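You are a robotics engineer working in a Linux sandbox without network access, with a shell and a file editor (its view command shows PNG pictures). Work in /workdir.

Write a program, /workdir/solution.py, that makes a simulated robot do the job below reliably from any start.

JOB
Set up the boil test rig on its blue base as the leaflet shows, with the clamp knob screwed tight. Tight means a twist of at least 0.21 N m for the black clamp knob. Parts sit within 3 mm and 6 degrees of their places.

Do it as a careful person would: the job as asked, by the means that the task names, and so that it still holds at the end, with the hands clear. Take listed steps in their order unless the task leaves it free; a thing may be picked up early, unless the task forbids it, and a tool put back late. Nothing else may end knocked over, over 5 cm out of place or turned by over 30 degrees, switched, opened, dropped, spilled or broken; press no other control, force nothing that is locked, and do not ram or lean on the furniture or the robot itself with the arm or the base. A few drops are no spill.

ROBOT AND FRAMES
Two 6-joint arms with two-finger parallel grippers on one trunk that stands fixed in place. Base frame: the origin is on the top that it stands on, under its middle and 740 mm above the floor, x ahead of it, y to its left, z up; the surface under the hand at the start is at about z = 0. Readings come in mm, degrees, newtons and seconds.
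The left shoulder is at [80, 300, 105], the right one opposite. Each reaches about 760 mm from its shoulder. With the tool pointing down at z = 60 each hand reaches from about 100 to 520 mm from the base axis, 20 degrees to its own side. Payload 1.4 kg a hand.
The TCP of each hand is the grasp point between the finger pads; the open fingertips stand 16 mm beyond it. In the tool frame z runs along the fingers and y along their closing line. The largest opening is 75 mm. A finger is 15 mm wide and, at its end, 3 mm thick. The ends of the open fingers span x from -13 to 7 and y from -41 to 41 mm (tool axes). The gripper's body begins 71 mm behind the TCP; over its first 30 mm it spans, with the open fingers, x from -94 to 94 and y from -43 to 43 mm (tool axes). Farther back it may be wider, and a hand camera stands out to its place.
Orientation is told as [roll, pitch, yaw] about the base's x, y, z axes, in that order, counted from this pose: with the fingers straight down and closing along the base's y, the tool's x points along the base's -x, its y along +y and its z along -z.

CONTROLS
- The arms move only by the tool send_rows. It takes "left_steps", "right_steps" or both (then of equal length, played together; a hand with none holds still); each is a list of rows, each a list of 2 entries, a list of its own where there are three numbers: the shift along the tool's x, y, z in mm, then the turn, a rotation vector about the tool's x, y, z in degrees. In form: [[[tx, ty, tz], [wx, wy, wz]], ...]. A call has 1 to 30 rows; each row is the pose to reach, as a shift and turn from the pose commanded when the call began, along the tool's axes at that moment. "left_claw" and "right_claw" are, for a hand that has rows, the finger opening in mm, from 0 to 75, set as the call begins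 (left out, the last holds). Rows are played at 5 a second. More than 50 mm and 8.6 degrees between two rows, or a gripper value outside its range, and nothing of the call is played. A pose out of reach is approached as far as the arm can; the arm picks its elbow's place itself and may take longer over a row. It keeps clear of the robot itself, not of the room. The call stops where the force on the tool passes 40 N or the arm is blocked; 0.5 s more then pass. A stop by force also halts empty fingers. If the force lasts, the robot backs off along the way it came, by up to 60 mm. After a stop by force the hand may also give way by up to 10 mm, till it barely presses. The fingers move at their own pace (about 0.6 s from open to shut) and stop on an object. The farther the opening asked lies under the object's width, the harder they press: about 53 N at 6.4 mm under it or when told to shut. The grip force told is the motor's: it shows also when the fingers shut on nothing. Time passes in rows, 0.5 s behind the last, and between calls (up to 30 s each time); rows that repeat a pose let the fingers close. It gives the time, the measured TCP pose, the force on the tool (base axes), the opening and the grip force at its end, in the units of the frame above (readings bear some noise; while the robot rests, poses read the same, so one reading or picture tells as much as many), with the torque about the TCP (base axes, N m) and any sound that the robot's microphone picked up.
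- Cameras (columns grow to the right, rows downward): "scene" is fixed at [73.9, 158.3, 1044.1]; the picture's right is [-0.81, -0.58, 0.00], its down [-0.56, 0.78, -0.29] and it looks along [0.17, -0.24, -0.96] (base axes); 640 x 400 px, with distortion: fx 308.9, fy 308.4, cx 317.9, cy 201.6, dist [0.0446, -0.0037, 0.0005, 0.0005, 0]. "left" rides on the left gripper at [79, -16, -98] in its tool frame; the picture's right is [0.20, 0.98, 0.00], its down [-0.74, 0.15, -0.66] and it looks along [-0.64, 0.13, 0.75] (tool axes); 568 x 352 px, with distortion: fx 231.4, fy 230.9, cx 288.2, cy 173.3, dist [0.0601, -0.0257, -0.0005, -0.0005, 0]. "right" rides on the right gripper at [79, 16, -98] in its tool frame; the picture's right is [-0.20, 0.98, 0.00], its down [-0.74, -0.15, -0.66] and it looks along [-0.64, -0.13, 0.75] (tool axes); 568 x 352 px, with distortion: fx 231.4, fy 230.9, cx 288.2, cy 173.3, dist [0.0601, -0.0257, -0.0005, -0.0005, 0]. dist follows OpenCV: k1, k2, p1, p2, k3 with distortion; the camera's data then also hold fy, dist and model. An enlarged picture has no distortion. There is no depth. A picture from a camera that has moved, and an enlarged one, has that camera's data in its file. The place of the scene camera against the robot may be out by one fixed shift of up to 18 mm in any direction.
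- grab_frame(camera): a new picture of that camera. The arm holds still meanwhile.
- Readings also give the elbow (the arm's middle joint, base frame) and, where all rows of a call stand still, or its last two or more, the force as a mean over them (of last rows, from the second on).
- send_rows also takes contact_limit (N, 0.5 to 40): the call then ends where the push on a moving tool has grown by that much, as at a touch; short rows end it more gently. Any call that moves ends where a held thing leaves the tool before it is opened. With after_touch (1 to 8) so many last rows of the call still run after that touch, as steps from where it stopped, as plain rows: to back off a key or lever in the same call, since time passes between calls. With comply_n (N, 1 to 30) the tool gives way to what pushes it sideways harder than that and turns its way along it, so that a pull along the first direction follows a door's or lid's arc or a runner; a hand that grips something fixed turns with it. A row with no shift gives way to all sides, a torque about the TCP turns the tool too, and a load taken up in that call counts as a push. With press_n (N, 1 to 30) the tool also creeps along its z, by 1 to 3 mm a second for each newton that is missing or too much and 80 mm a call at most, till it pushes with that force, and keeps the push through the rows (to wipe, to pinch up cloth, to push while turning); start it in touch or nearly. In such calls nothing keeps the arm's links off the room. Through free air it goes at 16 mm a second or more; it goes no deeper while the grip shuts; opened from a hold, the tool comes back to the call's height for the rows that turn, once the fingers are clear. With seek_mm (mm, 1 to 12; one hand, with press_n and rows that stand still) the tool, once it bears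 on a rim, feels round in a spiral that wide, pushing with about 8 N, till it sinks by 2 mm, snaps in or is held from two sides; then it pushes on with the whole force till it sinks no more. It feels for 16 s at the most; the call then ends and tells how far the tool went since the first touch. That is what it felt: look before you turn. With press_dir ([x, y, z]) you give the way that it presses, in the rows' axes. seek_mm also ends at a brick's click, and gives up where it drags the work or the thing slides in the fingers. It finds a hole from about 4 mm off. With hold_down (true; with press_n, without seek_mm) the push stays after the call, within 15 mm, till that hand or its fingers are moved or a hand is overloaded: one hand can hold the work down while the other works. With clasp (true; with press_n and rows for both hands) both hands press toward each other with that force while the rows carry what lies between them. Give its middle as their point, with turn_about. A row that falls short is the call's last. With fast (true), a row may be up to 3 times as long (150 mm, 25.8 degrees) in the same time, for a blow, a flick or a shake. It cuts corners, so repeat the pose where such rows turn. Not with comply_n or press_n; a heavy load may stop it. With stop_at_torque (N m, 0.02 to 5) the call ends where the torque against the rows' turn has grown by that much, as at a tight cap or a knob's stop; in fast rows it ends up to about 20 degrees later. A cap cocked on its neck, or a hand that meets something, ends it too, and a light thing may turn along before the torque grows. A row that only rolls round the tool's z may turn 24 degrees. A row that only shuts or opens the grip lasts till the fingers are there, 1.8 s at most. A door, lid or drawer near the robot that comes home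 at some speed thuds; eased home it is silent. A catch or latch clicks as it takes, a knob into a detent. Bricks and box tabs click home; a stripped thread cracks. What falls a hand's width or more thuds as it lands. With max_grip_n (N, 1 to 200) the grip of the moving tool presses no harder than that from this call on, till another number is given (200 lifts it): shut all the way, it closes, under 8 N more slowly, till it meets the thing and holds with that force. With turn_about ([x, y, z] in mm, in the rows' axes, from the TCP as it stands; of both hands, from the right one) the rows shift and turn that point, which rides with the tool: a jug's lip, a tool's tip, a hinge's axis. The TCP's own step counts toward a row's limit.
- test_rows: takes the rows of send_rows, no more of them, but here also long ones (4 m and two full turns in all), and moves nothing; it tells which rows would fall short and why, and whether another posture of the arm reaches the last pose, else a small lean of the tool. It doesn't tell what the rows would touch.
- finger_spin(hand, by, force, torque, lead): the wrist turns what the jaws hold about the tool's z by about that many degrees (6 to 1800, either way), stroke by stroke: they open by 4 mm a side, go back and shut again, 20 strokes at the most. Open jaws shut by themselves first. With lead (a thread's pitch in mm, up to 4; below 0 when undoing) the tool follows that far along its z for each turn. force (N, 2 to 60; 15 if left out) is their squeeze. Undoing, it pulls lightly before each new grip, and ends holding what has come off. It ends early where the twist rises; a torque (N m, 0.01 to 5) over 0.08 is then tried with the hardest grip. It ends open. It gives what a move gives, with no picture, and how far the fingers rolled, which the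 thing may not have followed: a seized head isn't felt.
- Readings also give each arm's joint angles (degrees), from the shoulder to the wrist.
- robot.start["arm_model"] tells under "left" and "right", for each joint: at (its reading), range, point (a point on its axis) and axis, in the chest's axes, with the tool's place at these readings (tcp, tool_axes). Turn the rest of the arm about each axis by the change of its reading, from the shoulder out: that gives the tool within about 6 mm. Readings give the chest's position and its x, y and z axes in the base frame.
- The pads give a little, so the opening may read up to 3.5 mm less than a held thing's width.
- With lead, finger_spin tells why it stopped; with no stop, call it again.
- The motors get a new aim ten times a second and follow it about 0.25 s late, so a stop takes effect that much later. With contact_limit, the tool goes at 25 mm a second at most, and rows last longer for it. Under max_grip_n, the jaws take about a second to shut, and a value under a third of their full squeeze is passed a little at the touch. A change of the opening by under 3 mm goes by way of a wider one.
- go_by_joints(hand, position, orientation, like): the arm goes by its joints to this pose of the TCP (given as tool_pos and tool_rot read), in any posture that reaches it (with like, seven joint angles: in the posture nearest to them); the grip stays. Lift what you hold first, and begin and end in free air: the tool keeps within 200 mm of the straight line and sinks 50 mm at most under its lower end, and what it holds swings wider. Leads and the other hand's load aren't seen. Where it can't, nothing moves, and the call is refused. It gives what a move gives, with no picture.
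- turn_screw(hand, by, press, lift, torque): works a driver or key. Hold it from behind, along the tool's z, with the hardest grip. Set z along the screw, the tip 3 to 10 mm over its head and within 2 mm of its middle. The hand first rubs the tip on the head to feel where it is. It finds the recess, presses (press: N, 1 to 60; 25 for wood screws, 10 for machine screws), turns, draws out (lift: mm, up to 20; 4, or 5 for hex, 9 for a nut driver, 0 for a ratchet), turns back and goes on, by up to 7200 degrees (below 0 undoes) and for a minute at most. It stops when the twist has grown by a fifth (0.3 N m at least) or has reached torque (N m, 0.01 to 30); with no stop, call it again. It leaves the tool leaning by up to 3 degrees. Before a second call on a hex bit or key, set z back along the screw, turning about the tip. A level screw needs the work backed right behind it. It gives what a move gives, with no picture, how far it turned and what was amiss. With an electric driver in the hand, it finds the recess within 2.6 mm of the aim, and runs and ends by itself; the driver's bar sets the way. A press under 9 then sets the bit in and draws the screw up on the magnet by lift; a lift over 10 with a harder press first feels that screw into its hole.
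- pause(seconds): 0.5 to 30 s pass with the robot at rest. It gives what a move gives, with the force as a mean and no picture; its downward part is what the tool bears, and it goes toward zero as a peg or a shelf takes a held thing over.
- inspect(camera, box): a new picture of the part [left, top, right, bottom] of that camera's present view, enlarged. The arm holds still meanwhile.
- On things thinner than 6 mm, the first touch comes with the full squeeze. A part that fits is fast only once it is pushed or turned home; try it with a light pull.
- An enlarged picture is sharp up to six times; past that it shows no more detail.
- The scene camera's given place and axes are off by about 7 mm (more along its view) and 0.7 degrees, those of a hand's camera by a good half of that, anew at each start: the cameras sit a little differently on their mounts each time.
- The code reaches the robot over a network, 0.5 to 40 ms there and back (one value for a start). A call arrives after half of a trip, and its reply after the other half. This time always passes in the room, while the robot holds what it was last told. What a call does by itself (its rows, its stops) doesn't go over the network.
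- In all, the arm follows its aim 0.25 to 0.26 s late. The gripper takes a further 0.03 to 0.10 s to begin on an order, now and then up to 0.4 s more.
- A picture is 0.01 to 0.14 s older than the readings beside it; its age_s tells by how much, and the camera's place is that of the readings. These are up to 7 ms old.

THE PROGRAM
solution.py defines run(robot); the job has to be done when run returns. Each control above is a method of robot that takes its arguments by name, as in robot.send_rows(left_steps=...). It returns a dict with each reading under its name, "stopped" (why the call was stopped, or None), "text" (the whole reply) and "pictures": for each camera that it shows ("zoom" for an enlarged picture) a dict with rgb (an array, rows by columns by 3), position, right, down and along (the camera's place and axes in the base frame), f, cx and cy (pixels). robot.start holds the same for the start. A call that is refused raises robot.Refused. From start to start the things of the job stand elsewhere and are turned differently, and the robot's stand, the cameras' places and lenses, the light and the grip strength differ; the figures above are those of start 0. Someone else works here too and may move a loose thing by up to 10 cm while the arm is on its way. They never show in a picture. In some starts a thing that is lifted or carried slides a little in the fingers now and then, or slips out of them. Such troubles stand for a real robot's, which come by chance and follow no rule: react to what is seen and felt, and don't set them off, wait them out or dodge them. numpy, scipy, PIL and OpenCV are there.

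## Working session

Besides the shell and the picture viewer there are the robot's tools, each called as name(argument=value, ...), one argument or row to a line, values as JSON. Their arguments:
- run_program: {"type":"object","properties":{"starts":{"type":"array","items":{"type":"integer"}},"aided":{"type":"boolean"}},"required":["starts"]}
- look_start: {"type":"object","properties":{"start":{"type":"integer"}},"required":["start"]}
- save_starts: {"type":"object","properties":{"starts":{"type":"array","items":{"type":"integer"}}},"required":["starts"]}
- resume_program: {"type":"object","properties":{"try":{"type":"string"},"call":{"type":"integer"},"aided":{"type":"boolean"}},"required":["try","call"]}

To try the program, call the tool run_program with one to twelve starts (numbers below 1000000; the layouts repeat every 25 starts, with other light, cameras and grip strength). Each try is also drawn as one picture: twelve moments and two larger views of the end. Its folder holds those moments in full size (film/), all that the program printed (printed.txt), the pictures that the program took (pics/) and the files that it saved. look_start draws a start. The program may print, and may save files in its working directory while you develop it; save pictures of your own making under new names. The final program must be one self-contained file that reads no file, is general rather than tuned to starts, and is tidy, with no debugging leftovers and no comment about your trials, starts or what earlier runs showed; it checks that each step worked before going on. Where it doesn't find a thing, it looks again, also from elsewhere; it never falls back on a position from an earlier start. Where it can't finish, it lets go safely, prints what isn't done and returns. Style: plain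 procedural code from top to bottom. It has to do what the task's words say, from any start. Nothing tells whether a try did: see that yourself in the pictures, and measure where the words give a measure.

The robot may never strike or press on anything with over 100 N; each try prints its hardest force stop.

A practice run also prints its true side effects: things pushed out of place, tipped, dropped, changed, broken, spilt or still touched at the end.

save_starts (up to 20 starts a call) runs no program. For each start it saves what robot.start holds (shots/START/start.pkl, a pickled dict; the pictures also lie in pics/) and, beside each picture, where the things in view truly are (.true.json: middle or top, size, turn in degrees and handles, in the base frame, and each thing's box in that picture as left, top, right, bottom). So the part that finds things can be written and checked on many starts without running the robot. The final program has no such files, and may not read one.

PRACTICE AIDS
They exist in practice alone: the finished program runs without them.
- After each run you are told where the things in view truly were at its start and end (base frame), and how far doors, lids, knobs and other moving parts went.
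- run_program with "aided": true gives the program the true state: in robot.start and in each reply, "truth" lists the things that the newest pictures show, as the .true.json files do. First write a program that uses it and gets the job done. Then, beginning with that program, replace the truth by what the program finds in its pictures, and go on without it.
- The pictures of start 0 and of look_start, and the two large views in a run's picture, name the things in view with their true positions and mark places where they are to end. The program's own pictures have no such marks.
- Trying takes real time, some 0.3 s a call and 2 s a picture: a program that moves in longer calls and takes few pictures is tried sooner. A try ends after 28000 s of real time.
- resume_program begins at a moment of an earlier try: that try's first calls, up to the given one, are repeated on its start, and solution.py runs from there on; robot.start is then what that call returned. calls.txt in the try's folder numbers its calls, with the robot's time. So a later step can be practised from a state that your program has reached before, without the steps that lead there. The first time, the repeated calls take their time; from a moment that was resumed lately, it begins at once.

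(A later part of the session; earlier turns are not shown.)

run_program(
  starts=[176,179,181,182,183,188,190,192,193,194,195,197],
)

```text
start 176: the program ran to its end; ended at 1948 s after 1587 calls; force stops 0; side effects: none; picture: runs/042_start176/film.png
truly, at the start (base frame, mm): round heat tile middle [138.0, -171.0, 7.0], turned -147.0 degrees; brass test burner middle [187.0, -70.0, 18.0], turned 146.0 degrees; white wick roll middle [296.0, 297.0, 15.0], turned 36.0 degrees; copper simmer ring middle [188.0, 55.0, 13.0], turned 6.0 degrees; black spacer middle [163.0, -264.0, 30.0], turned 116.0 degrees; black spacer middle [381.0, -357.0, 39.0], turned -167.0 degrees; red pot ring middle [442.0, -460.0, 19.0], turned -142.0 degrees; small test pot middle [344.0, 192.0, 34.0], turned -143.0 degrees; cork lid middle [135.0, 213.0, 9.0], turned -13.0 degrees; orange probe bung middle [408.0, -296.0, 18.0], turned -87.0 degrees; green probe arm middle [275.0, -513.0, 14.0], turned 1.0 degrees; dial thermometer middle [450.0, -126.0, 30.0], turned -17.0 degrees; draft screen middle [423.0, 55.0, 54.0], turned -90.0 degrees; draft screen middle [423.0, 180.0, 54.0], turned -90.0 degrees; black clamp knob middle [101.0, -472.0, 11.0], turned -145.0 degrees; blue rig base middle [314.0, -120.0, 102.0], turned -90.0 degrees
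truly, at the end (base frame, mm): round heat tile middle [309.0, -98.0, 30.0], turned -146.0 degrees; brass test burner middle [309.0, -99.0, 42.0], turned 140.0 degrees; white wick roll middle [310.0, -98.0, 49.0], turned 104.0 degrees; copper simmer ring middle [310.0, -99.0, 50.0], turned -26.0 degrees; black spacer middle [307.0, -189.0, 131.0], turned 89.0 degrees; black spacer middle [307.0, -188.0, 52.0], turned 179.0 degrees; red pot ring middle [308.0, -133.0, 92.0], turned -91.0 degrees; small test pot middle [309.0, -99.0, 111.0], turned -126.0 degrees; cork lid middle [310.0, -99.0, 138.0], turned -88.0 degrees; orange probe bung middle [310.0, -99.0, 147.0], turned -73.0 degrees; green probe arm middle [308.0, -145.0, 171.0], turned -92.0 degrees; dial thermometer middle [310.0, -99.0, 141.0], turned 176.0 degrees; draft screen middle [310.0, -33.0, 68.0], turned 179.0 degrees; draft screen middle [370.0, -100.0, 68.0], turned -91.0 degrees; black clamp knob middle [307.0, -189.0, 192.0], turned -5.0 degrees; blue rig base middle [313.0, -121.0, 102.0], turned -91.0 degrees
the pot ring slipped out of the fingers
the probe arm slipped out of the fingers
the probe arm sits askew
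The rig is set up and its knob is tight.

start 179: the program ran to its end; ended at 1810 s after 1491 calls; force stops 0; side effects: none; picture: runs/042_start179/film.png
truly, at the start (base frame, mm): round heat tile middle [432.0, 125.0, 16.0], turned 25.0 degrees; brass test burner middle [99.0, 128.0, 11.0], turned 136.0 degrees; white wick roll middle [361.0, 453.0, 24.0], turned 100.0 degrees; black spacer middle [454.0, 1.0, 39.0], turned 120.0 degrees; black spacer middle [189.0, -357.0, 30.0], turned 140.0 degrees; red pot ring middle [396.0, -115.0, 19.0], turned -141.0 degrees; small test pot middle [178.0, 187.0, 31.0], turned -39.0 degrees; cork lid middle [234.0, 298.0, 18.0], turned -29.0 degrees; orange probe bung middle [276.0, -314.0, 9.0], turned -64.0 degrees; green probe arm middle [402.0, -336.0, 15.0], turned 128.0 degrees; draft screen middle [425.0, 255.0, 54.0], turned -90.0 degrees; draft screen middle [425.0, 380.0, 54.0], turned -90.0 degrees; black clamp knob middle [242.0, -122.0, 20.0], turned 42.0 degrees; boil test rig board middle [344.0, 80.0, 25.0], turned -90.0 degrees; blue rig base middle [314.0, 80.0, 102.0], turned -90.0 degrees; boil test rig leaflet middle [607.0, 78.0, 133.0], turned -90.0 degrees
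truly, at the end (base frame, mm): round heat tile middle [310.0, 102.0, 30.0], turned 26.0 degrees; brass test burner middle [310.0, 103.0, 42.0], turned 18.0 degrees; white wick roll middle [311.0, 102.0, 49.0], turned 114.0 degrees; copper simmer ring middle [311.0, 103.0, 50.0], turned -89.0 degrees; black spacer middle [308.0, 12.0, 52.0], turned 179.0 degrees; black spacer middle [308.0, 12.0, 131.0], turned 180.0 degrees; red pot ring middle [309.0, 68.0, 92.0], turned -90.0 degrees; small test pot middle [309.0, 102.0, 111.0], turned -111.0 degrees; cork lid middle [309.0, 103.0, 138.0], turned -13.0 degrees; orange probe bung middle [309.0, 102.0, 147.0], turned 70.0 degrees; green probe arm middle [309.0, 55.0, 171.0], turned -90.0 degrees; dial thermometer middle [309.0, 101.0, 141.0], turned 51.0 degrees; draft screen middle [309.0, 168.0, 68.0], turned 180.0 degrees; draft screen middle [371.0, 102.0, 68.0], turned 90.0 degrees; black clamp knob middle [308.0, 12.0, 192.0], turned -103.0 degrees; blue rig base middle [314.0, 80.0, 102.0], turned -90.0 degrees
The rig is set up and its knob is tight.

start 181: the program ran to its end; ended at 3906 s after 2478 calls; force stops 0; side effects: none; picture: runs/042_start181/film.png
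truly, at the start (base frame, mm): round heat tile middle [56.0, 102.0, 7.0], turned 94.0 degrees; brass test burner middle [186.0, -201.0, 18.0], turned 145.0 degrees; white wick roll middle [120.0, -129.0, 15.0], turned 103.0 degrees; copper simmer ring middle [158.0, 29.0, 6.0], turned -146.0 degrees; black spacer middle [478.0, -230.0, 39.0], turned -91.0 degrees; black spacer middle [455.0, -340.0, 39.0], turned -21.0 degrees; red pot ring middle [341.0, -310.0, 19.0], turned 67.0 degrees; small test pot middle [253.0, 284.0, 30.0], turned 172.0 degrees; cork lid middle [141.0, 204.0, 9.0], turned 96.0 degrees; green probe arm middle [434.0, -536.0, 15.0], turned 66.0 degrees; dial thermometer middle [159.0, -463.0, 21.0], turned -77.0 degrees; draft screen middle [425.0, 55.0, 54.0], turned -90.0 degrees; draft screen middle [425.0, 180.0, 54.0], turned -90.0 degrees; black clamp knob middle [470.0, -386.0, 20.0], turned -9.0 degrees; blue rig base middle [314.0, -120.0, 102.0], turned -90.0 degrees; boil test rig board middle [344.0, -120.0, 25.0], turned -90.0 degrees
truly, at the end (base frame, mm): round heat tile middle [309.0, -97.0, 30.0], turned 94.0 degrees; brass test burner middle [310.0, -98.0, 42.0], turned -64.0 degrees; white wick roll middle [310.0, -98.0, 49.0], turned 177.0 degrees; copper simmer ring middle [310.0, -98.0, 50.0], turned -116.0 degrees; black spacer middle [504.0, -235.0, 38.0], turned -94.0 degrees; black spacer middle [309.0, -188.0, 53.0], turned 1.0 degrees; red pot ring middle [309.0, -132.0, 90.0], turned -90.0 degrees; small test pot middle [253.0, 285.0, 30.0], turned 172.0 degrees; cork lid middle [141.0, 204.0, 9.0], turned 96.0 degrees; orange probe bung middle [200.0, -404.0, 18.0], turned 144.0 degrees; green probe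 arm middle [434.0, -536.0, 15.0], turned 66.0 degrees; dial thermometer middle [159.0, -463.0, 21.0], turned -77.0 degrees; draft screen middle [424.0, 55.0, 54.0], turned -90.0 degrees; draft screen middle [424.0, 180.0, 54.0], turned -90.0 degrees; black clamp knob middle [470.0, -386.0, 20.0], turned -9.0 degrees; blue rig base middle [314.0, -120.0, 102.0], turned -90.0 degrees
the spacer is not where it was
the spacer is not where it was
the spacer was not found
the spacer was not found
the spacer was not found
the spacer was not found
Stopping: the spacer could not be put in place
Not done: mount the spacer, mount the pot, mount the lid, mount the bung, mount the probe arm, mount the knob, mount the thermometer, mount the draft screen, mount the draft screen, tighten the knob

start 182: the program ran to its end; ended at 1761 s after 1475 calls; force stops 0; side effects: none; picture: runs/042_start182/film.png
truly, at the start (base frame, mm): round heat tile middle [310.0, -79.0, 16.0], turned 45.0 degrees; brass test burner middle [149.0, 502.0, 11.0], turned 92.0 degrees; white wick roll middle [418.0, 137.0, 24.0], turned 25.0 degrees; copper simmer ring middle [309.0, 405.0, 15.0], turned 63.0 degrees; black spacer middle [195.0, -24.0, 39.0], turned -107.0 degrees; black spacer middle [363.0, -373.0, 30.0], turned 128.0 degrees; red pot ring middle [42.0, -135.0, 10.0], turned 119.0 degrees; small test pot middle [350.0, 283.0, 34.0], turned -54.0 degrees; cork lid middle [205.0, 271.0, 18.0], turned 139.0 degrees; orange probe bung middle [379.0, -255.0, 18.0], turned 179.0 degrees; green probe arm middle [434.0, -137.0, 19.0], turned -84.0 degrees; dial thermometer middle [470.0, -258.0, 30.0], turned -177.0 degrees; draft screen middle [425.0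, 255.0, 54.0], turned -90.0 degrees; draft screen middle [425.0, 380.0, 54.0], turned -90.0 degrees; black clamp knob middle [301.0, -268.0, 20.0], turned -115.0 degrees; boil test rig board middle [344.0, 80.0, 25.0], turned -90.0 degrees
truly, at the end (base frame, mm): round heat tile middle [309.0, 102.0, 30.0], turned 46.0 degrees; brass test burner middle [309.0, 103.0, 42.0], turned -104.0 degrees; white wick roll middle [309.0, 103.0, 49.0], turned 160.0 degrees; copper simmer ring middle [308.0, 102.0, 50.0], turned 4.0 degrees; black spacer middle [309.0, 12.0, 131.0], turned -90.0 degrees; black spacer middle [309.0, 12.0, 52.0], turned -180.0 degrees; red pot ring middle [309.0, 68.0, 92.0], turned -90.0 degrees; small test pot middle [308.0, 102.0, 111.0], turned -53.0 degrees; cork lid middle [309.0, 102.0, 138.0], turned 168.0 degrees; orange probe bung middle [309.0, 102.0, 147.0], turned -137.0 degrees; green probe arm middle [309.0, 56.0, 171.0], turned -91.0 degrees; dial thermometer middle [310.0, 103.0, 141.0], turned 172.0 degrees; draft screen middle [308.0, 168.0, 68.0], turned 180.0 degrees; draft screen middle [369.0, 102.0, 68.0], turned 90.0 degrees; black clamp knob middle [309.0, 12.0, 192.0], turned -129.0 degrees; blue rig base middle [314.0, 80.0, 102.0], turned -90.0 degrees
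row 7 steps farther than a row can; nothing moved
the fingers could not get round the thermometer
The rig is set up and its knob is tight.

start 183: the program ran to its end; ended at 1844 s after 1505 calls; force stops 0; side effects: none; picture: runs/042_start183/film.png
truly, at the start (base frame, mm): round heat tile middle [285.0, 307.0, 16.0], turned 82.0 degrees; brass test burner middle [145.0, 211.0, 11.0], turned -46.0 degrees; copper simmer ring middle [374.0, 264.0, 15.0], turned 74.0 degrees; black spacer middle [137.0, 94.0, 30.0], turned -139.0 degrees; black spacer middle [410.0, 4.0, 39.0], turned 123.0 degrees; red pot ring middle [212.0, -134.0, 19.0], turned 40.0 degrees; small test pot middle [446.0, 71.0, 34.0], turned 176.0 degrees; cork lid middle [132.0, 498.0, 9.0], turned -70.0 degrees; orange probe bung middle [360.0, -251.0, 18.0], turned -32.0 degrees; green probe arm middle [405.0, -102.0, 19.0], turned 117.0 degrees; dial thermometer middle [496.0, -298.0, 30.0], turned -147.0 degrees; draft screen middle [425.0, 255.0, 54.0], turned -90.0 degrees; draft screen middle [425.0, 380.0, 54.0], turned -90.0 degrees; black clamp knob middle [303.0, -336.0, 11.0], turned 172.0 degrees; boil test rig board middle [344.0, 80.0, 25.0], turned -90.0 degrees; blue rig base middle [314.0, 80.0, 102.0], turned -90.0 degrees
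truly, at the end (base frame, mm): round heat tile middle [309.0, 101.0, 30.0], turned 83.0 degrees; brass test burner middle [309.0, 102.0, 42.0], turned -63.0 degrees; white wick roll middle [309.0, 101.0, 49.0], turned 132.0 degrees; copper simmer ring middle [310.0, 101.0, 50.0], turned 75.0 degrees; black spacer middle [309.0, 12.0, 52.0], turned 180.0 degrees; black spacer middle [309.0, 12.0, 131.0], turned 180.0 degrees; red pot ring middle [308.0, 68.0, 92.0], turned -90.0 degrees; small test pot middle [308.0, 103.0, 111.0], turned 133.0 degrees; cork lid middle [307.0, 102.0, 138.0], turned -161.0 degrees; orange probe bung middle [308.0, 102.0, 147.0], turned -96.0 degrees; green probe arm middle [308.0, 55.0, 171.0], turned -90.0 degrees; dial thermometer middle [310.0, 101.0, 141.0], turned 124.0 degrees; draft screen middle [308.0, 169.0, 68.0], turned 180.0 degrees; draft screen middle [369.0, 102.0, 68.0], turned 90.0 degrees; black clamp knob middle [308.0, 12.0, 192.0], turned -109.0 degrees; blue rig base middle [314.0, 80.0, 102.0], turned -90.0 degrees
the pot ring is not where it was
the bung sits askew
The rig is set up and its knob is tight.

start 188: the program ran to its end; ended at 2011 s after 1584 calls; force stops 0; side effects: none; picture: runs/042_start188/film.png
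truly, at the start (base frame, mm): round heat tile middle [435.0, -70.0, 16.0], turned -58.0 degrees; brass test burner middle [122.0, 80.0, 11.0], turned 103.0 degrees; white wick roll middle [485.0, 225.0, 24.0], turned -75.0 degrees; copper simmer ring middle [184.0, 200.0, 12.0], turned 176.0 degrees; black spacer middle [358.0, -484.0, 39.0], turned 8.0 degrees; black spacer middle [216.0, -123.0, 39.0], turned -28.0 degrees; red pot ring middle [319.0, -339.0, 19.0], turned -90.0 degrees; small test pot middle [482.0, 153.0, 34.0], turned -115.0 degrees; cork lid middle [317.0, 146.0, 18.0], turned -138.0 degrees; orange probe bung middle [176.0, -566.0, 9.0], turned -106.0 degrees; green probe arm middle [448.0, -423.0, 19.0], turned -75.0 degrees; dial thermometer middle [224.0, -425.0, 30.0], turned -40.0 degrees; draft screen middle [425.0, 55.0, 54.0], turned -90.0 degrees; draft screen middle [425.0, 180.0, 54.0], turned -90.0 degrees; black clamp knob middle [235.0, -515.0, 11.0], turned 90.0 degrees; blue rig base middle [314.0, -120.0, 102.0], turned -90.0 degrees
truly, at the end (base frame, mm): round heat tile middle [309.0, -99.0, 30.0], turned 34.0 degrees; brass test burner middle [310.0, -98.0, 42.0], turned 104.0 degrees; white wick roll middle [310.0, -99.0, 49.0], turned -105.0 degrees; copper simmer ring middle [311.0, -98.0, 50.0], turned 86.0 degrees; black spacer middle [309.0, -188.0, 131.0], turned 0.0 degrees; black spacer middle [309.0, -188.0, 52.0], turned -90.0 degrees; red pot ring middle [309.0, -132.0, 92.0], turned -90.0 degrees; small test pot middle [310.0, -98.0, 111.0], turned 155.0 degrees; cork lid middle [309.0, -98.0, 138.0], turned -94.0 degrees; orange probe bung middle [309.0, -98.0, 147.0], turned 14.0 degrees; green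 probe arm middle [309.0, -145.0, 171.0], turned -91.0 degrees; dial thermometer middle [310.0, -98.0, 141.0], turned 144.0 degrees; draft screen middle [310.0, -33.0, 68.0], turned 0.0 degrees; draft screen middle [371.0, -98.0, 68.0], turned -90.0 degrees; black clamp knob middle [309.0, -188.0, 192.0], turned 144.0 degrees; blue rig base middle [314.0, -120.0, 102.0], turned -90.0 degrees
the pot ring slipped out of the fingers
The rig is set up and its knob is tight.

start 190: the program ran to its end; ended at 2367 s after 1855 calls; force stops 0; side effects: none; picture: runs/042_start190/film.png
truly, at the start (base frame, mm): round heat tile middle [142.0, 45.0, 7.0], turned -94.0 degrees; brass test burner middle [220.0, 140.0, 20.0], turned 76.0 degrees; white wick roll middle [139.0, -52.0, 15.0], turned -4.0 degrees; copper simmer ring middle [133.0, 137.0, 6.0], turned -135.0 degrees; black spacer middle [164.0, -561.0, 30.0], turned -22.0 degrees; black spacer middle [135.0, -138.0, 30.0], turned -170.0 degrees; red pot ring middle [309.0, -561.0, 15.0], turned 90.0 degrees; small test pot middle [456.0, -46.0, 34.0], turned -89.0 degrees; cork lid middle [293.0, 278.0, 14.0], turned -60.0 degrees; orange probe bung middle [351.0, -347.0, 18.0], turned 112.0 degrees; green probe arm middle [436.0, -195.0, 19.0], turned 59.0 degrees; draft screen middle [425.0, 55.0, 54.0], turned -90.0 degrees; draft screen middle [425.0, 180.0, 54.0], turned -90.0 degrees; black clamp knob middle [488.0, -511.0, 11.0], turned -62.0 degrees; blue rig base middle [314.0, -120.0, 102.0], turned -90.0 degrees; boil test rig board middle [344.0, -120.0, 25.0], turned -90.0 degrees
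truly, at the end (base frame, mm): round heat tile middle [309.0, -99.0, 30.0], turned -177.0 degrees; brass test burner middle [310.0, -99.0, 42.0], turned 61.0 degrees; white wick roll middle [310.0, -98.0, 49.0], turned 7.0 degrees; copper simmer ring middle [311.0, -98.0, 50.0], turned 150.0 degrees; black spacer middle [309.0, -188.0, 52.0], turned 0.0 degrees; black spacer middle [309.0, -188.0, 131.0], turned -180.0 degrees; red pot ring middle [309.0, -132.0, 92.0], turned -90.0 degrees; small test pot middle [310.0, -99.0, 111.0], turned -85.0 degrees; cork lid middle [310.0, -99.0, 138.0], turned 135.0 degrees; orange probe bung middle [310.0, -100.0, 147.0], turned 113.0 degrees; green probe arm middle [309.0, -145.0, 171.0], turned -91.0 degrees; dial thermometer middle [311.0, -99.0, 141.0], turned 132.0 degrees; draft screen middle [310.0, -33.0, 68.0], turned 0.0 degrees; draft screen middle [369.0, -99.0, 68.0], turned -90.0 degrees; black clamp knob middle [309.0, -188.0, 192.0], turned -22.0 degrees; blue rig base middle [314.0, -120.0, 102.0], turned -90.0 degrees
the heat tile slipped out of the fingers
the wick is not where it was
The rig is set up and its knob is tight.

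start 192: the program ran to its end; ended at 2047 s after 1650 calls; force stops 0; side effects: none; picture: runs/042_start192/film.png
truly, at the start (base frame, mm): round heat tile middle [142.0, 418.0, 16.0], turned 29.0 degrees; brass test burner middle [154.0, 252.0, 20.0], turned 57.0 degrees; white wick roll middle [333.0, 385.0, 24.0], turned -109.0 degrees; copper simmer ring middle [404.0, 71.0, 15.0], turned -117.0 degrees; black spacer middle [406.0, -51.0, 39.0], turned 29.0 degrees; black spacer middle [358.0, -86.0, 39.0], turned -77.0 degrees; red pot ring middle [486.0, -239.0, 10.0], turned 104.0 degrees; small test pot middle [221.0, 330.0, 34.0], turned 90.0 degrees; cork lid middle [67.0, 103.0, 9.0], turned 70.0 degrees; orange probe bung middle [306.0, -272.0, 18.0], turned 66.0 degrees; green probe arm middle [196.0, -276.0, 19.0], turned 63.0 degrees; dial thermometer middle [173.0, -118.0, 30.0], turned 94.0 degrees; draft screen middle [375.0, 255.0, 54.0], turned -90.0 degrees; draft screen middle [375.0, 380.0, 54.0], turned -90.0 degrees; black clamp knob middle [88.0, 8.0, 11.0], turned 15.0 degrees; boil test rig leaflet middle [554.0, 80.0, 133.0], turned -90.0 degrees
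truly, at the end (base frame, mm): round heat tile middle [259.0, 103.0, 30.0], turned 87.0 degrees; white wick roll middle [259.0, 103.0, 49.0], turned -171.0 degrees; copper simmer ring middle [259.0, 103.0, 50.0], turned -117.0 degrees; black spacer middle [259.0, 12.0, 52.0], turned 89.0 degrees; black spacer middle [259.0, 12.0, 131.0], turned 180.0 degrees; red pot ring middle [259.0, 68.0, 92.0], turned -90.0 degrees; small test pot middle [260.0, 102.0, 111.0], turned -73.0 degrees; cork lid middle [260.0, 101.0, 138.0], turned 40.0 degrees; orange probe bung middle [260.0, 101.0, 147.0], turned -162.0 degrees; green probe arm middle [259.0, 55.0, 171.0], turned -90.0 degrees; dial thermometer middle [259.0, 101.0, 141.0], turned 23.0 degrees; draft screen middle [260.0, 171.0, 68.0], turned 180.0 degrees; draft screen middle [319.0, 102.0, 68.0], turned 90.0 degrees; black clamp knob middle [259.0, 12.0, 192.0], turned -167.0 degrees; blue rig base middle [264.0, 80.0, 102.0], turned -90.0 degrees; boil test rig board middle [294.0, 80.0, 25.0], turned -90.0 degrees
the pot slipped out of the fingers
The rig is set up and its knob is tight.

start 193: the program ran to its end; ended at 1853 s after 1534 calls; force stops 0; side effects: none; picture: runs/042_start193/film.png
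truly, at the start (base frame, mm): round heat tile middle [137.0, 65.0, 7.0], turned -41.0 degrees; brass test burner middle [200.0, 373.0, 16.0], turned 177.0 degrees; white wick roll middle [201.0, 321.0, 24.0], turned 173.0 degrees; copper simmer ring middle [422.0, 0.0, 15.0], turned -87.0 degrees; black spacer middle [114.0, -118.0, 30.0], turned 38.0 degrees; black spacer middle [449.0, -136.0, 39.0], turned -12.0 degrees; red pot ring middle [280.0, -393.0, 19.0], turned 26.0 degrees; small test pot middle [256.0, 233.0, 34.0], turned -98.0 degrees; cork lid middle [152.0, 223.0, 9.0], turned 119.0 degrees; orange probe bung middle [400.0, -267.0, 18.0], turned 22.0 degrees; green probe arm middle [545.0, -363.0, 10.0], turned 108.0 degrees; dial thermometer middle [412.0, -381.0, 21.0], turned 29.0 degrees; draft screen middle [425.0, 155.0, 54.0], turned -90.0 degrees; draft screen middle [425.0, 280.0, 54.0], turned -90.0 degrees; black clamp knob middle [463.0, -284.0, 20.0], turned -127.0 degrees; blue rig base middle [314.0, -20.0, 102.0], turned -90.0 degrees
truly, at the end (base frame, mm): round heat tile middle [309.0, 3.0, 30.0], turned -43.0 degrees; brass test burner middle [309.0, 3.0, 42.0], turned 9.0 degrees; white wick roll middle [309.0, 2.0, 49.0], turned -24.0 degrees; copper simmer ring middle [310.0, 3.0, 50.0], turned -11.0 degrees; black spacer middle [309.0, -88.0, 131.0], turned 90.0 degrees; black spacer middle [309.0, -88.0, 52.0], turned 0.0 degrees; red pot ring middle [309.0, -32.0, 92.0], turned -90.0 degrees; small test pot middle [309.0, 2.0, 111.0], turned -99.0 degrees; cork lid middle [310.0, 2.0, 138.0], turned 44.0 degrees; orange probe bung middle [310.0, 2.0, 147.0], turned 172.0 degrees; green probe arm middle [309.0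, -45.0, 171.0], turned -91.0 degrees; dial thermometer middle [310.0, 2.0, 141.0], turned 103.0 degrees; draft screen middle [369.0, 2.0, 68.0], turned -90.0 degrees; draft screen middle [309.0, 68.0, 68.0], turned 179.0 degrees; black clamp knob middle [309.0, -88.0, 192.0], turned -157.0 degrees; blue rig base middle [314.0, -20.0, 102.0], turned -90.0 degrees
The rig is set up and its knob is tight.

start 194: the program ran to its end; ended at 1976 s after 1541 calls; force stops 0; side effects: none; picture: runs/042_start194/film.png
truly, at the start (base frame, mm): round heat tile middle [71.0, 119.0, 7.0], turned 115.0 degrees; brass test burner middle [116.0, 381.0, 11.0], turned 151.0 degrees; white wick roll middle [471.0, 378.0, 24.0], turned -76.0 degrees; copper simmer ring middle [436.0, 123.0, 15.0], turned -77.0 degrees; black spacer middle [210.0, 166.0, 39.0], turned -148.0 degrees; black spacer middle [138.0, -193.0, 30.0], turned -31.0 degrees; red pot ring middle [318.0, -86.0, 19.0], turned 8.0 degrees; small test pot middle [361.0, 454.0, 34.0], turned -93.0 degrees; cork lid middle [262.0, 439.0, 18.0], turned 126.0 degrees; orange probe bung middle [236.0, -158.0, 18.0], turned -13.0 degrees; green probe arm middle [310.0, -291.0, 19.0], turned 84.0 degrees; dial thermometer middle [427.0, -283.0, 30.0], turned -90.0 degrees; draft screen middle [425.0, 255.0, 54.0], turned -90.0 degrees; draft screen middle [425.0, 380.0, 54.0], turned -90.0 degrees; black clamp knob middle [181.0, -57.0, 11.0], turned -146.0 degrees; boil test rig leaflet middle [613.0, 30.0, 133.0], turned -90.0 degrees
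truly, at the end (base frame, mm): round heat tile middle [309.0, 101.0, 30.0], turned 130.0 degrees; brass test burner middle [308.0, 101.0, 42.0], turned -134.0 degrees; white wick roll middle [308.0, 101.0, 49.0], turned -180.0 degrees; copper simmer ring middle [308.0, 101.0, 50.0], turned -77.0 degrees; black spacer middle [308.0, 12.0, 52.0], turned -90.0 degrees; black spacer middle [309.0, 11.0, 131.0], turned 0.0 degrees; red pot ring middle [309.0, 68.0, 92.0], turned -90.0 degrees; small test pot middle [309.0, 101.0, 111.0], turned -169.0 degrees; cork lid middle [308.0, 101.0, 138.0], turned 51.0 degrees; orange probe bung middle [308.0, 101.0, 147.0], turned 47.0 degrees; green probe arm middle [309.0, 55.0, 171.0], turned -91.0 degrees; dial thermometer middle [310.0, 100.0, 141.0], turned 40.0 degrees; draft screen middle [309.0, 166.0, 68.0], turned 180.0 degrees; draft screen middle [369.0, 102.0, 68.0], turned 90.0 degrees; black clamp knob middle [309.0, 12.0, 192.0], turned 88.0 degrees; blue rig base middle [314.0, 80.0, 102.0], turned -90.0 degrees
the fingers could not get round the burner
the fingers could not get round the wick
the wick does not lie as it seemed
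The rig is set up and its knob is tight.

start 195: the program ran to its end; ended at 4282 s after 2810 calls; force stops 0; side effects: none; picture: runs/042_start195/film.png
truly, at the start (base frame, mm): round heat tile middle [338.0, 423.0, 13.0], turned 55.0 degrees; brass test burner middle [139.0, 228.0, 11.0], turned -160.0 degrees; white wick roll middle [106.0, 21.0, 15.0], turned -85.0 degrees; copper simmer ring middle [513.0, 316.0, 11.0], turned 102.0 degrees; black spacer middle [446.0, -235.0, 39.0], turned 14.0 degrees; red pot ring middle [287.0, -238.0, 19.0], turned -76.0 degrees; small test pot middle [247.0, 239.0, 34.0], turned -143.0 degrees; cork lid middle [191.0, 360.0, 17.0], turned 96.0 degrees; green probe arm middle [449.0, -412.0, 10.0], turned -122.0 degrees; dial thermometer middle [176.0, -263.0, 21.0], turned -20.0 degrees; draft screen middle [425.0, 205.0, 54.0], turned -90.0 degrees; draft screen middle [425.0, 330.0, 54.0], turned -90.0 degrees; black clamp knob middle [108.0, -50.0, 11.0], turned -113.0 degrees; boil test rig board middle [344.0, 30.0, 25.0], turned -90.0 degrees; blue rig base middle [314.0, 30.0, 102.0], turned -90.0 degrees; boil test rig leaflet middle [604.0, 30.0, 133.0], turned -90.0 degrees
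truly, at the end (base frame, mm): round heat tile middle [310.0, 52.0, 30.0], turned -169.0 degrees; copper simmer ring middle [311.0, 52.0, 50.0], turned 104.0 degrees; black spacer middle [310.0, -38.0, 52.0], turned -90.0 degrees; small test pot middle [310.0, 52.0, 111.0], turned 97.0 degrees; cork lid middle [310.0, 52.0, 138.0], turned -142.0 degrees; green probe arm middle [309.0, 6.0, 171.0], turned -90.0 degrees; draft screen middle [424.0, 205.0, 54.0], turned -90.0 degrees; draft screen middle [424.0, 330.0, 54.0], turned -90.0 degrees; blue rig base middle [314.0, 30.0, 102.0], turned -90.0 degrees; boil test rig board middle [344.0, 30.0, 25.0], turned -90.0 degrees
the wick is not where it was
the fingers could not get round the pot ring
the thermometer slipped out of the fingers
the thermometer was not found
the thermometer was not found
the thermometer was not found
the thermometer was not found
Stopping: the thermometer could not be put in place
Not done: mount the thermometer, mount the draft screen, mount the draft screen

start 197: the program ran to its end; ended at 1940 s after 1602 calls; force stops 0; side effects: none; picture: runs/042_start197/film.png
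truly, at the start (base frame, mm): round heat tile middle [229.0, 373.0, 16.0], turned 115.0 degrees; brass test burner middle [178.0, 86.0, 16.0], turned 71.0 degrees; white wick roll middle [195.0, 254.0, 24.0], turned 12.0 degrees; copper simmer ring middle [428.0, 182.0, 15.0], turned -134.0 degrees; black spacer middle [298.0, -103.0, 39.0], turned 154.0 degrees; black spacer middle [448.0, 50.0, 39.0], turned -34.0 degrees; red pot ring middle [401.0, -327.0, 10.0], turned -22.0 degrees; small test pot middle [571.0, 435.0, 25.0], turned -125.0 degrees; cork lid middle [325.0, 433.0, 18.0], turned 11.0 degrees; green probe arm middle [163.0, -59.0, 16.0], turned 142.0 degrees; dial thermometer middle [470.0, -202.0, 30.0], turned -5.0 degrees; draft screen middle [423.0, 305.0, 54.0], turned -90.0 degrees; draft screen middle [425.0, 430.0, 54.0], turned -90.0 degrees; black clamp knob middle [332.0, -58.0, 20.0], turned -91.0 degrees; blue bandana middle [470.0, -618.0, 25.0]; blue rig base middle [314.0, 130.0, 102.0], turned -90.0 degrees
truly, at the end (base frame, mm): round heat tile middle [309.0, 152.0, 30.0], turned -127.0 degrees; brass test burner middle [308.0, 152.0, 42.0], turned 55.0 degrees; copper simmer ring middle [309.0, 151.0, 50.0], turned -164.0 degrees; black spacer middle [309.0, 62.0, 131.0], turned -90.0 degrees; black spacer middle [309.0, 62.0, 52.0], turned 0.0 degrees; red pot ring middle [309.0, 118.0, 92.0], turned -90.0 degrees; small test pot middle [308.0, 152.0, 111.0], turned 115.0 degrees; cork lid middle [309.0, 152.0, 138.0], turned -30.0 degrees; orange probe bung middle [309.0, 152.0, 147.0], turned -132.0 degrees; green probe arm middle [309.0, 105.0, 171.0], turned -90.0 degrees; dial thermometer middle [308.0, 151.0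, 141.0], turned 173.0 degrees; draft screen middle [309.0, 217.0, 68.0], turned 180.0 degrees; draft screen middle [367.0, 152.0, 68.0], turned 90.0 degrees; black clamp knob middle [309.0, 62.0, 192.0], turned -124.0 degrees; blue rig base middle [314.0, 130.0, 102.0], turned -90.0 degrees; boil test rig board middle [344.0, 130.0, 25.0], turned -90.0 degrees
the fingers missed the bung
the thermometer sits askew
The rig is set up and its knob is tight.
```

```bash
cd /workdir
cat src/h_survey.py; cat w/sheet.py
```

```text
# ---------------------------------------------------------------- finding the loose parts

PLATE = BASE.blocks[0]


def beyond(job, points, flat):
    """How far the points lie outside the board or the plate, along its x and y."""
    frame = (job.bench if flat is BOARD else job.base.pose) @ flat[0]
    return np.abs(apply(inverse(frame), points)[..., :2]) - flat[1][:2]


def rim_of(flat):
    P, half, _ = flat
    return [(shifted(P, side * (half + 1) * axis - Z), half * (1 - axis) + 2 * axis - Z, 0.0)
            for axis in (X, Y) for side in (-1, 1)]


def known_blocks(job, *without):
    """All that is accounted for; after a setback a part may have come to lie on the plate, so only its rim is."""
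    if not job.setbacks:
        return obstacles(job, *without)
    return obstacles(job, job.base, *without) + moved(job.base.pose, BASE.blocks[1:] + rim_of(PLATE))


def ground_height(job, points):
    return sum(2 * flat[1][2] * np.clip(-0.3 - beyond(job, points, flat).max(-1) / 3, 0, 1) for flat in (BOARD, PLATE))


def settled(job, kind, T, eye):
    """The poses moved along the line of sight till the part touches what is under it."""
    for _ in range(2):
        skin, way = apply(T, kind.skin), eye - apply(T, kind.middle)
        T = shifted(T, way / way[..., 2:] * (ground_height(job, skin) - skin[..., 2]).max(-1, keepdims=True))
    return T


def leanings(job, spot, radius):
    """The turns by which a part at this spot may lean off the board's edge."""
    out, turns = beyond(job, spot, BOARD), [np.eye(3)]
    for k in np.flatnonzero((np.abs(out) < radius) & (out.max() < radius)):
        outward = job.bench[:3, k] * np.sign(apply(inverse(job.bench @ BOARD[0]), spot)[k])
        turns += [turn(np.cross(Z, outward) * angle) for angle in (8, 16, 25)]
    return np.array(turns)


def colours_around(job, pic, middle):
    """Lines of sight on a grid around the point, and the colours that they meet, freed of the light's cast."""
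    eye, steps = pic["pose"][:3, 3], np.linspace(-65, 65, 40)
    rays = middle - eye + np.stack(np.meshgrid(steps, steps), -1).reshape(-1, 2) @ pic["pose"][:3, :2].T
    rays = np.vstack([middle - eye, rays[in_frame(pic, rays @ pic["pose"][:3, :3])]])
    tones = sample(pic["tone"], project(pic, rays @ pic["pose"][:3, :3])[None])[0]
    colours = tones @ np.array([[1 / 3, 1, 0], [1 / 3, -1, 1], [1 / 3, 0, -1]])
    under = GROUND_COLOURS[np.round(ground_height(job, on_ground(eye, rays)) / 11).astype(int)]
    return Record(eye=eye, rays=rays, colours=colours - np.median(colours - under, 0))


def on_ground(eye, rays):
    return eye - unit(rays) * (eye[2] - 3) / np.minimum(unit(rays)[..., 2:], -0.1)


def colour_miss(kind, colours):
    return np.linalg.norm((colours - COLOURS[kind]) / ((0.4, 0.07, 0.11) + 0.14 * np.abs(COLOURS[kind])), axis=-1)


def colour_under(kind, T, grid):
    on = hidden(kind.shape, apply(inverse(T), grid.eye), apply(inverse(T), grid.eye + 2 * grid.rays))
    return np.median(grid.colours[on], 0) if on.any() else np.full(3, 9.0)


def fit_lying(job, pic, kind, T):
    """Fit a part that lies on the bench."""
    C = pic["pose"]
    per_mm = pic["f"] / norm(apply(T, kind.middle) - C[:3, 3])
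    pixels = per_mm * max(4, kind.radius / 7)
    for reach in ((pixels, pixels / 2), (pixels / 3, max(2.0, 0.7 * per_mm))):
        T = settled(job, kind, T, C[:3, 3])
        tilt = 8 if len(leanings(job, apply(T, kind.middle), kind.radius)) > 1 else 2
        back = np.kron(np.eye(2), T[:3, :3])
        fit = fit_pose(kind.shape, T, [(pic, C, [])], back.T @ held_by((6, 6, 1.5), (tilt, tilt, 8)) @ back, reach, 260)
        T = fit.pose
    return fit


def guesses_at(job, pic, kind, seed):
    """A few unlike poses near the seed at which the kind's edges match best."""
    eye, span = pic["pose"][:3, 3], kind.radius + 8
    turns = (leanings(job, seed, 1.6 * kind.radius)[:, None] @ kind.lies).reshape(-1, 3, 3)
    poses = settled(job, kind, pose(seed - turns @ kind.middle, turns), eye)
    top = from_above(pic, seed, 2.3 * span, max(kind.radius / 50, 0.5))
    found = best_shifts(top, kind, inverse(top["pose"]) @ poses, span / top["scale"], 2)
    scores, shifts = (np.array(column) for column in zip(*found))
    poses = shifted(poses, shifts @ top["pose"][:3, :2].T * (eye - apply(poses, kind.middle))[:, 2:] / top["f"])
    skins, guesses = apply(poses, kind.skin[::5]), []
    while len(guesses) < 6 and scores.max() > 0:
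        guesses.append(poses[scores.argmax()])
        scores[np.linalg.norm(skins - skins[scores.argmax()], axis=2).mean(1) < 0.2 * kind.radius] = 0
    return guesses


def overlaps(job, kind, T):
    """Would a part at this pose take up the room of something known?"""
    return clearance(apply(T, kind.core)[None], [0.0], stacked(obstacles(job, job.base)), 1)[0] < 0


def identify(job, arm, seed, kinds):
    """Look closely at the seed; gives the fit and kind that best account for its edges and colours, or None."""
    pic = with_clear_cells(job, look(job, arm, corners_around(seed, (100, 100, 0))), rim_of(BOARD))
    grid, fits = colours_around(job, pic, seed), []
    near = np.linalg.norm(grid.rays - grid.rays[0], axis=1) < 26
    for kind in kinds:
        if (colour_miss(kind, grid.colours[near]) < 2).sum() > 3:
            for T in guesses_at(job, pic, kind, seed):
                if colour_miss(kind, colour_under(kind, T, grid)) < 4:
                    fit = fit_lying(job, pic, kind, T)
                    fit.kind, fit.miss = kind, colour_miss(kind, colour_under(kind, fit.pose, grid))
                    tipped = abs(angle_between(fit.pose[:3, 2], Z) - angle_between(kind.lies[0][:, 2], Z))
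                    fit.trust = (1, 0.8, 0.7)[round(tipped / 90)] / (1 + fit.miss ** 2 / 5)
                    fit.belief = fit.trust * (fit.share - CHANCE) * fit.in_view ** 0.5
                    fits.append(fit)
    fits = [fit for fit in fits if fit.in_view > min(fit.kind.radius / 45, 0.4) and fit.trust * fit.evidence > 17
            and fit.belief > 0.11 and not overlaps(job, fit.kind, fit.pose)]
    return max(fits, key=lambda fit: fit.trust * fit.evidence * (1.5 if lacking(job, fit.kind) else 1), default=None)


def on_show(job, pic, points, blocks):
    """Which points does the picture show, with neither the arms nor these blocks in the way?"""
    eye, arm, other = pic["pose"][:3, 3], pic["arm"], other_arm(job, pic["arm"])
    seen = in_frame(pic, apply(inverse(pic["pose"]), points), 0)
    shape, tool = pic["grippers"][HANDS.index(arm.hand)]
    seen[seen] = ~hidden(shape, apply(inverse(tool), eye), apply(inverse(tool), points[seen]))
    arms = present_blocks(job, other) + arm_blocks(arm, posture(job, arm))[4:]
    seen[seen] = ~blocked(eye, points[seen], blocks + arms)
    return seen


def with_clear_cells(job, pic, board_parts):
    uv = np.stack(np.meshgrid(*(np.arange(0, size, CELL) for size in pic["size"]), indexing="ij"), -1) + (CELL - 1) / 2
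    rays = np.concatenate([uv - pic["centre"], np.full(uv.shape[:2] + (1,), pic["f"])], -1) @ pic["pose"][:3, :3].T
    points = on_ground(pic["pose"][:3, 3], rays)
    clear = on_bench(job, points)
    clear[clear] = on_show(job, pic, points[clear], known_blocks(job) + moved(job.bench, board_parts))
    return {**pic, "clear": cv2.erode(clear.astype(np.uint8), np.ones((2, 2))) > 0}


def on_bench(job, points):
    x, y, _ = np.moveaxis(points - job.bench[1, 3] * Y, -1, 0)
    return (x > -45) & (x < job.bench[0, 3] + 400) & (y > -575) & (y < 600)


def seeds_in(job, pic):
    """Places on the bench where sharp edges run several ways and nothing known accounts for them, strongest first."""
    eye = pic["pose"][:3, 3]
    corners = [block(corner, (5, 5, 4)) for corner in corners_around(BOARD[0][:3, 3], BOARD[1] * (1, 1, 0))[::2]]
    top = from_above(with_clear_cells(job, pic, corners), np.append(eye[:2], 14), min(1.6 * eye[2], 480), 1.5)
    shown = cv2.erode((top["shown"] & (elevation(eye - top["spots"]) > 32)).astype(np.uint8), np.ones((3, 3)))
    sharp = top["tone"] - cv2.GaussianBlur(top["tone"], (0, 0), 2.0)
    gx, gy = (cv2.Sobel(sharp, cv2.CV_32F, dx, 1 - dx, scale=0.25) for dx in (1, 0))
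    xx, xy, yy = (gx * gx).sum(2), (gx * gy).sum(2), (gy * gy).sum(2)
    xx, xy, yy = [cv2.GaussianBlur(part * shown / (xx + yy + 0.07 ** 2), (0, 0), 8) for part in (xx, xy, yy)]
    crossing = (xx + yy - np.hypot(xx - yy, 2 * xy)) / 2
    peaks = (crossing == cv2.dilate(crossing, np.ones((21, 21)))) & (crossing > 0.055)
    return top["spots"][peaks][np.argsort(-crossing[peaks])]


def loose(job, kind=None):
    return [thing for thing in job.things if not thing.seated and not thing.held and kind in (None, thing.kind)]


def lacking(job, kind):
    """Are more of this kind wanted than are known to lie about?"""
    return len(loose(job, kind)) < [step.kind for step in LEAFLET_STEPS[len(job.mounted):]].count(kind)


def scan(job, arm, doubted=None):
    """Take in anew all loose parts that this hand's camera shows, and the doubted one; gives the picture."""
    wide, wanted = look(job, arm), [step.kind for step in LEAFLET_STEPS[len(job.mounted):]]
    eye, kinds = wide["pose"][:3, 3], [kind for kind in COLOURS if kind in wanted]
    job.things = [thing for thing in job.things if thing.seated or thing.kind in wanted]
    stale = [thing for thing in loose(job) if thing is doubted or (
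        thing.kind in kinds and elevation(eye - thing.pose[:3, 3]) > 40
        and on_show(job, wide, apply(thing.pose, 1.15 * thing.kind.skin), obstacles(job, thing)).all())]
    job.things = [thing for thing in job.things if thing not in stale]
    known, unnamed = len(job.things), []
    for seed in seeds_in(job, wide):
        named = [b for thing in job.things[known:] for b in moved(thing.pose, thing.kind.blocks)]
        if not blocked(eye, np.array([2 * seed - eye]), named)[0]:
            fit = identify(job, arm, seed, kinds)
            if fit:
                new_thing(job, fit.kind, fit.pose, fit.belief)
            else:
                unnamed.append(2 * seed - eye)
    for thing in stale:
        if all(norm(thing.pose[:3, 3] - other.pose[:3, 3]) > 20 for other in job.things[known:]):
            fit = identify(job, arm, apply(thing.pose, thing.kind.middle), [thing.kind])
            if fit:
                new_thing(job, fit.kind, fit.pose, fit.belief)
            elif blocked(eye, np.reshape(unnamed, (-1, 3)), moved(thing.pose, thing.kind.blocks)).any():
                job.things.append(thing)
    return wide


def bench_spots(job):
    """A grid over the part of the table where loose things can lie within reach."""
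    spots = np.array([(x, y, 15.0) for x in range(-10, 640, 25) for y in range(-525, 576, 25)]) + job.bench[1, 3] * Y
    spots[:, 2] = np.maximum(ground_height(job, spots) + 6, 15)
    near = np.min([np.linalg.norm(spots - foot[:3, 3], axis=1) for foot in FOOT.values()], 0) < 600
    return spots[near & (clearance(spots[:, None], [0.0], stacked(known_blocks(job, *loose(job))), 20) > 12)]


def survey(job, spots, done, side=0 * X):
    """Look over the spots, view by view, till done() holds; side tilts the choice of views to one side."""
    while len(spots) and not done():
        apart = np.linalg.norm(spots[:, None] - spots, axis=2)
        middle = spots[((apart < 150).sum(1) - np.linalg.norm(spots - job.base.pose[:3, 3], axis=1) / 12).argmax()]
        away = np.linalg.norm(spots - middle, axis=1)

        def liking(arm, q, eyes):
            ways = eyes - middle
            off_range = np.abs(np.linalg.norm(ways, axis=1) - 400)
            return np.minimum(elevation(ways), 72) / 12 - off_range / 100 + 4 * unit(ways) @ side

        try:
            points = job.dice.permutation(spots[away < 190])[:24]
            arm = take_view(job, best_views(job, list(job.arms.values()), points, liking, checks=10))
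            pic = scan(job, arm)
            seen = on_show(job, pic, spots, obstacles(job, *loose(job))) & (elevation(pic["pose"][:3, 3] - spots) > 40)
        except Trouble:
            seen = away < 80
        spots = spots[~seen & (away > 45)]
import sys,glob,os,cv2,json,numpy as np
d='/workdir/runs/'+sys.argv[1]; a,b,step=map(int,sys.argv[2:5])
calls=[l.split() for l in open(d+'/calls.txt')]
fs=sorted(glob.glob(d+'/pics/*_zoom.png'),key=lambda f:int(os.path.basename(f).split('_')[0]))
t={int(c[0]):float(c[1]) for c in calls if c[0].isdigit()}
fs=[f for f in fs if a<=int(os.path.basename(f).split('_')[0])<=b][::step]
W=int(sys.argv[5]) if len(sys.argv)>5 else 8; w=1600//W; h=w*352//568
tiles=[]
for f in fs[:W*(1300//h)]:
    n=int(os.path.basename(f).split('_')[0]); im=cv2.resize(cv2.imread(f),(w,h),interpolation=cv2.INTER_AREA)
    cv2.putText(im,'%d %.0fs'%(n,t.get(n,0)),(2,12),0,0.42,(0,255,255),1); tiles.append(im)
while len(tiles)%W: tiles.append(0*tiles[0])
cv2.imwrite('/workdir/w/a.png',np.vstack([np.hstack(tiles[i:i+W]) for i in range(0,len(tiles),W)])); print(len(fs))
```

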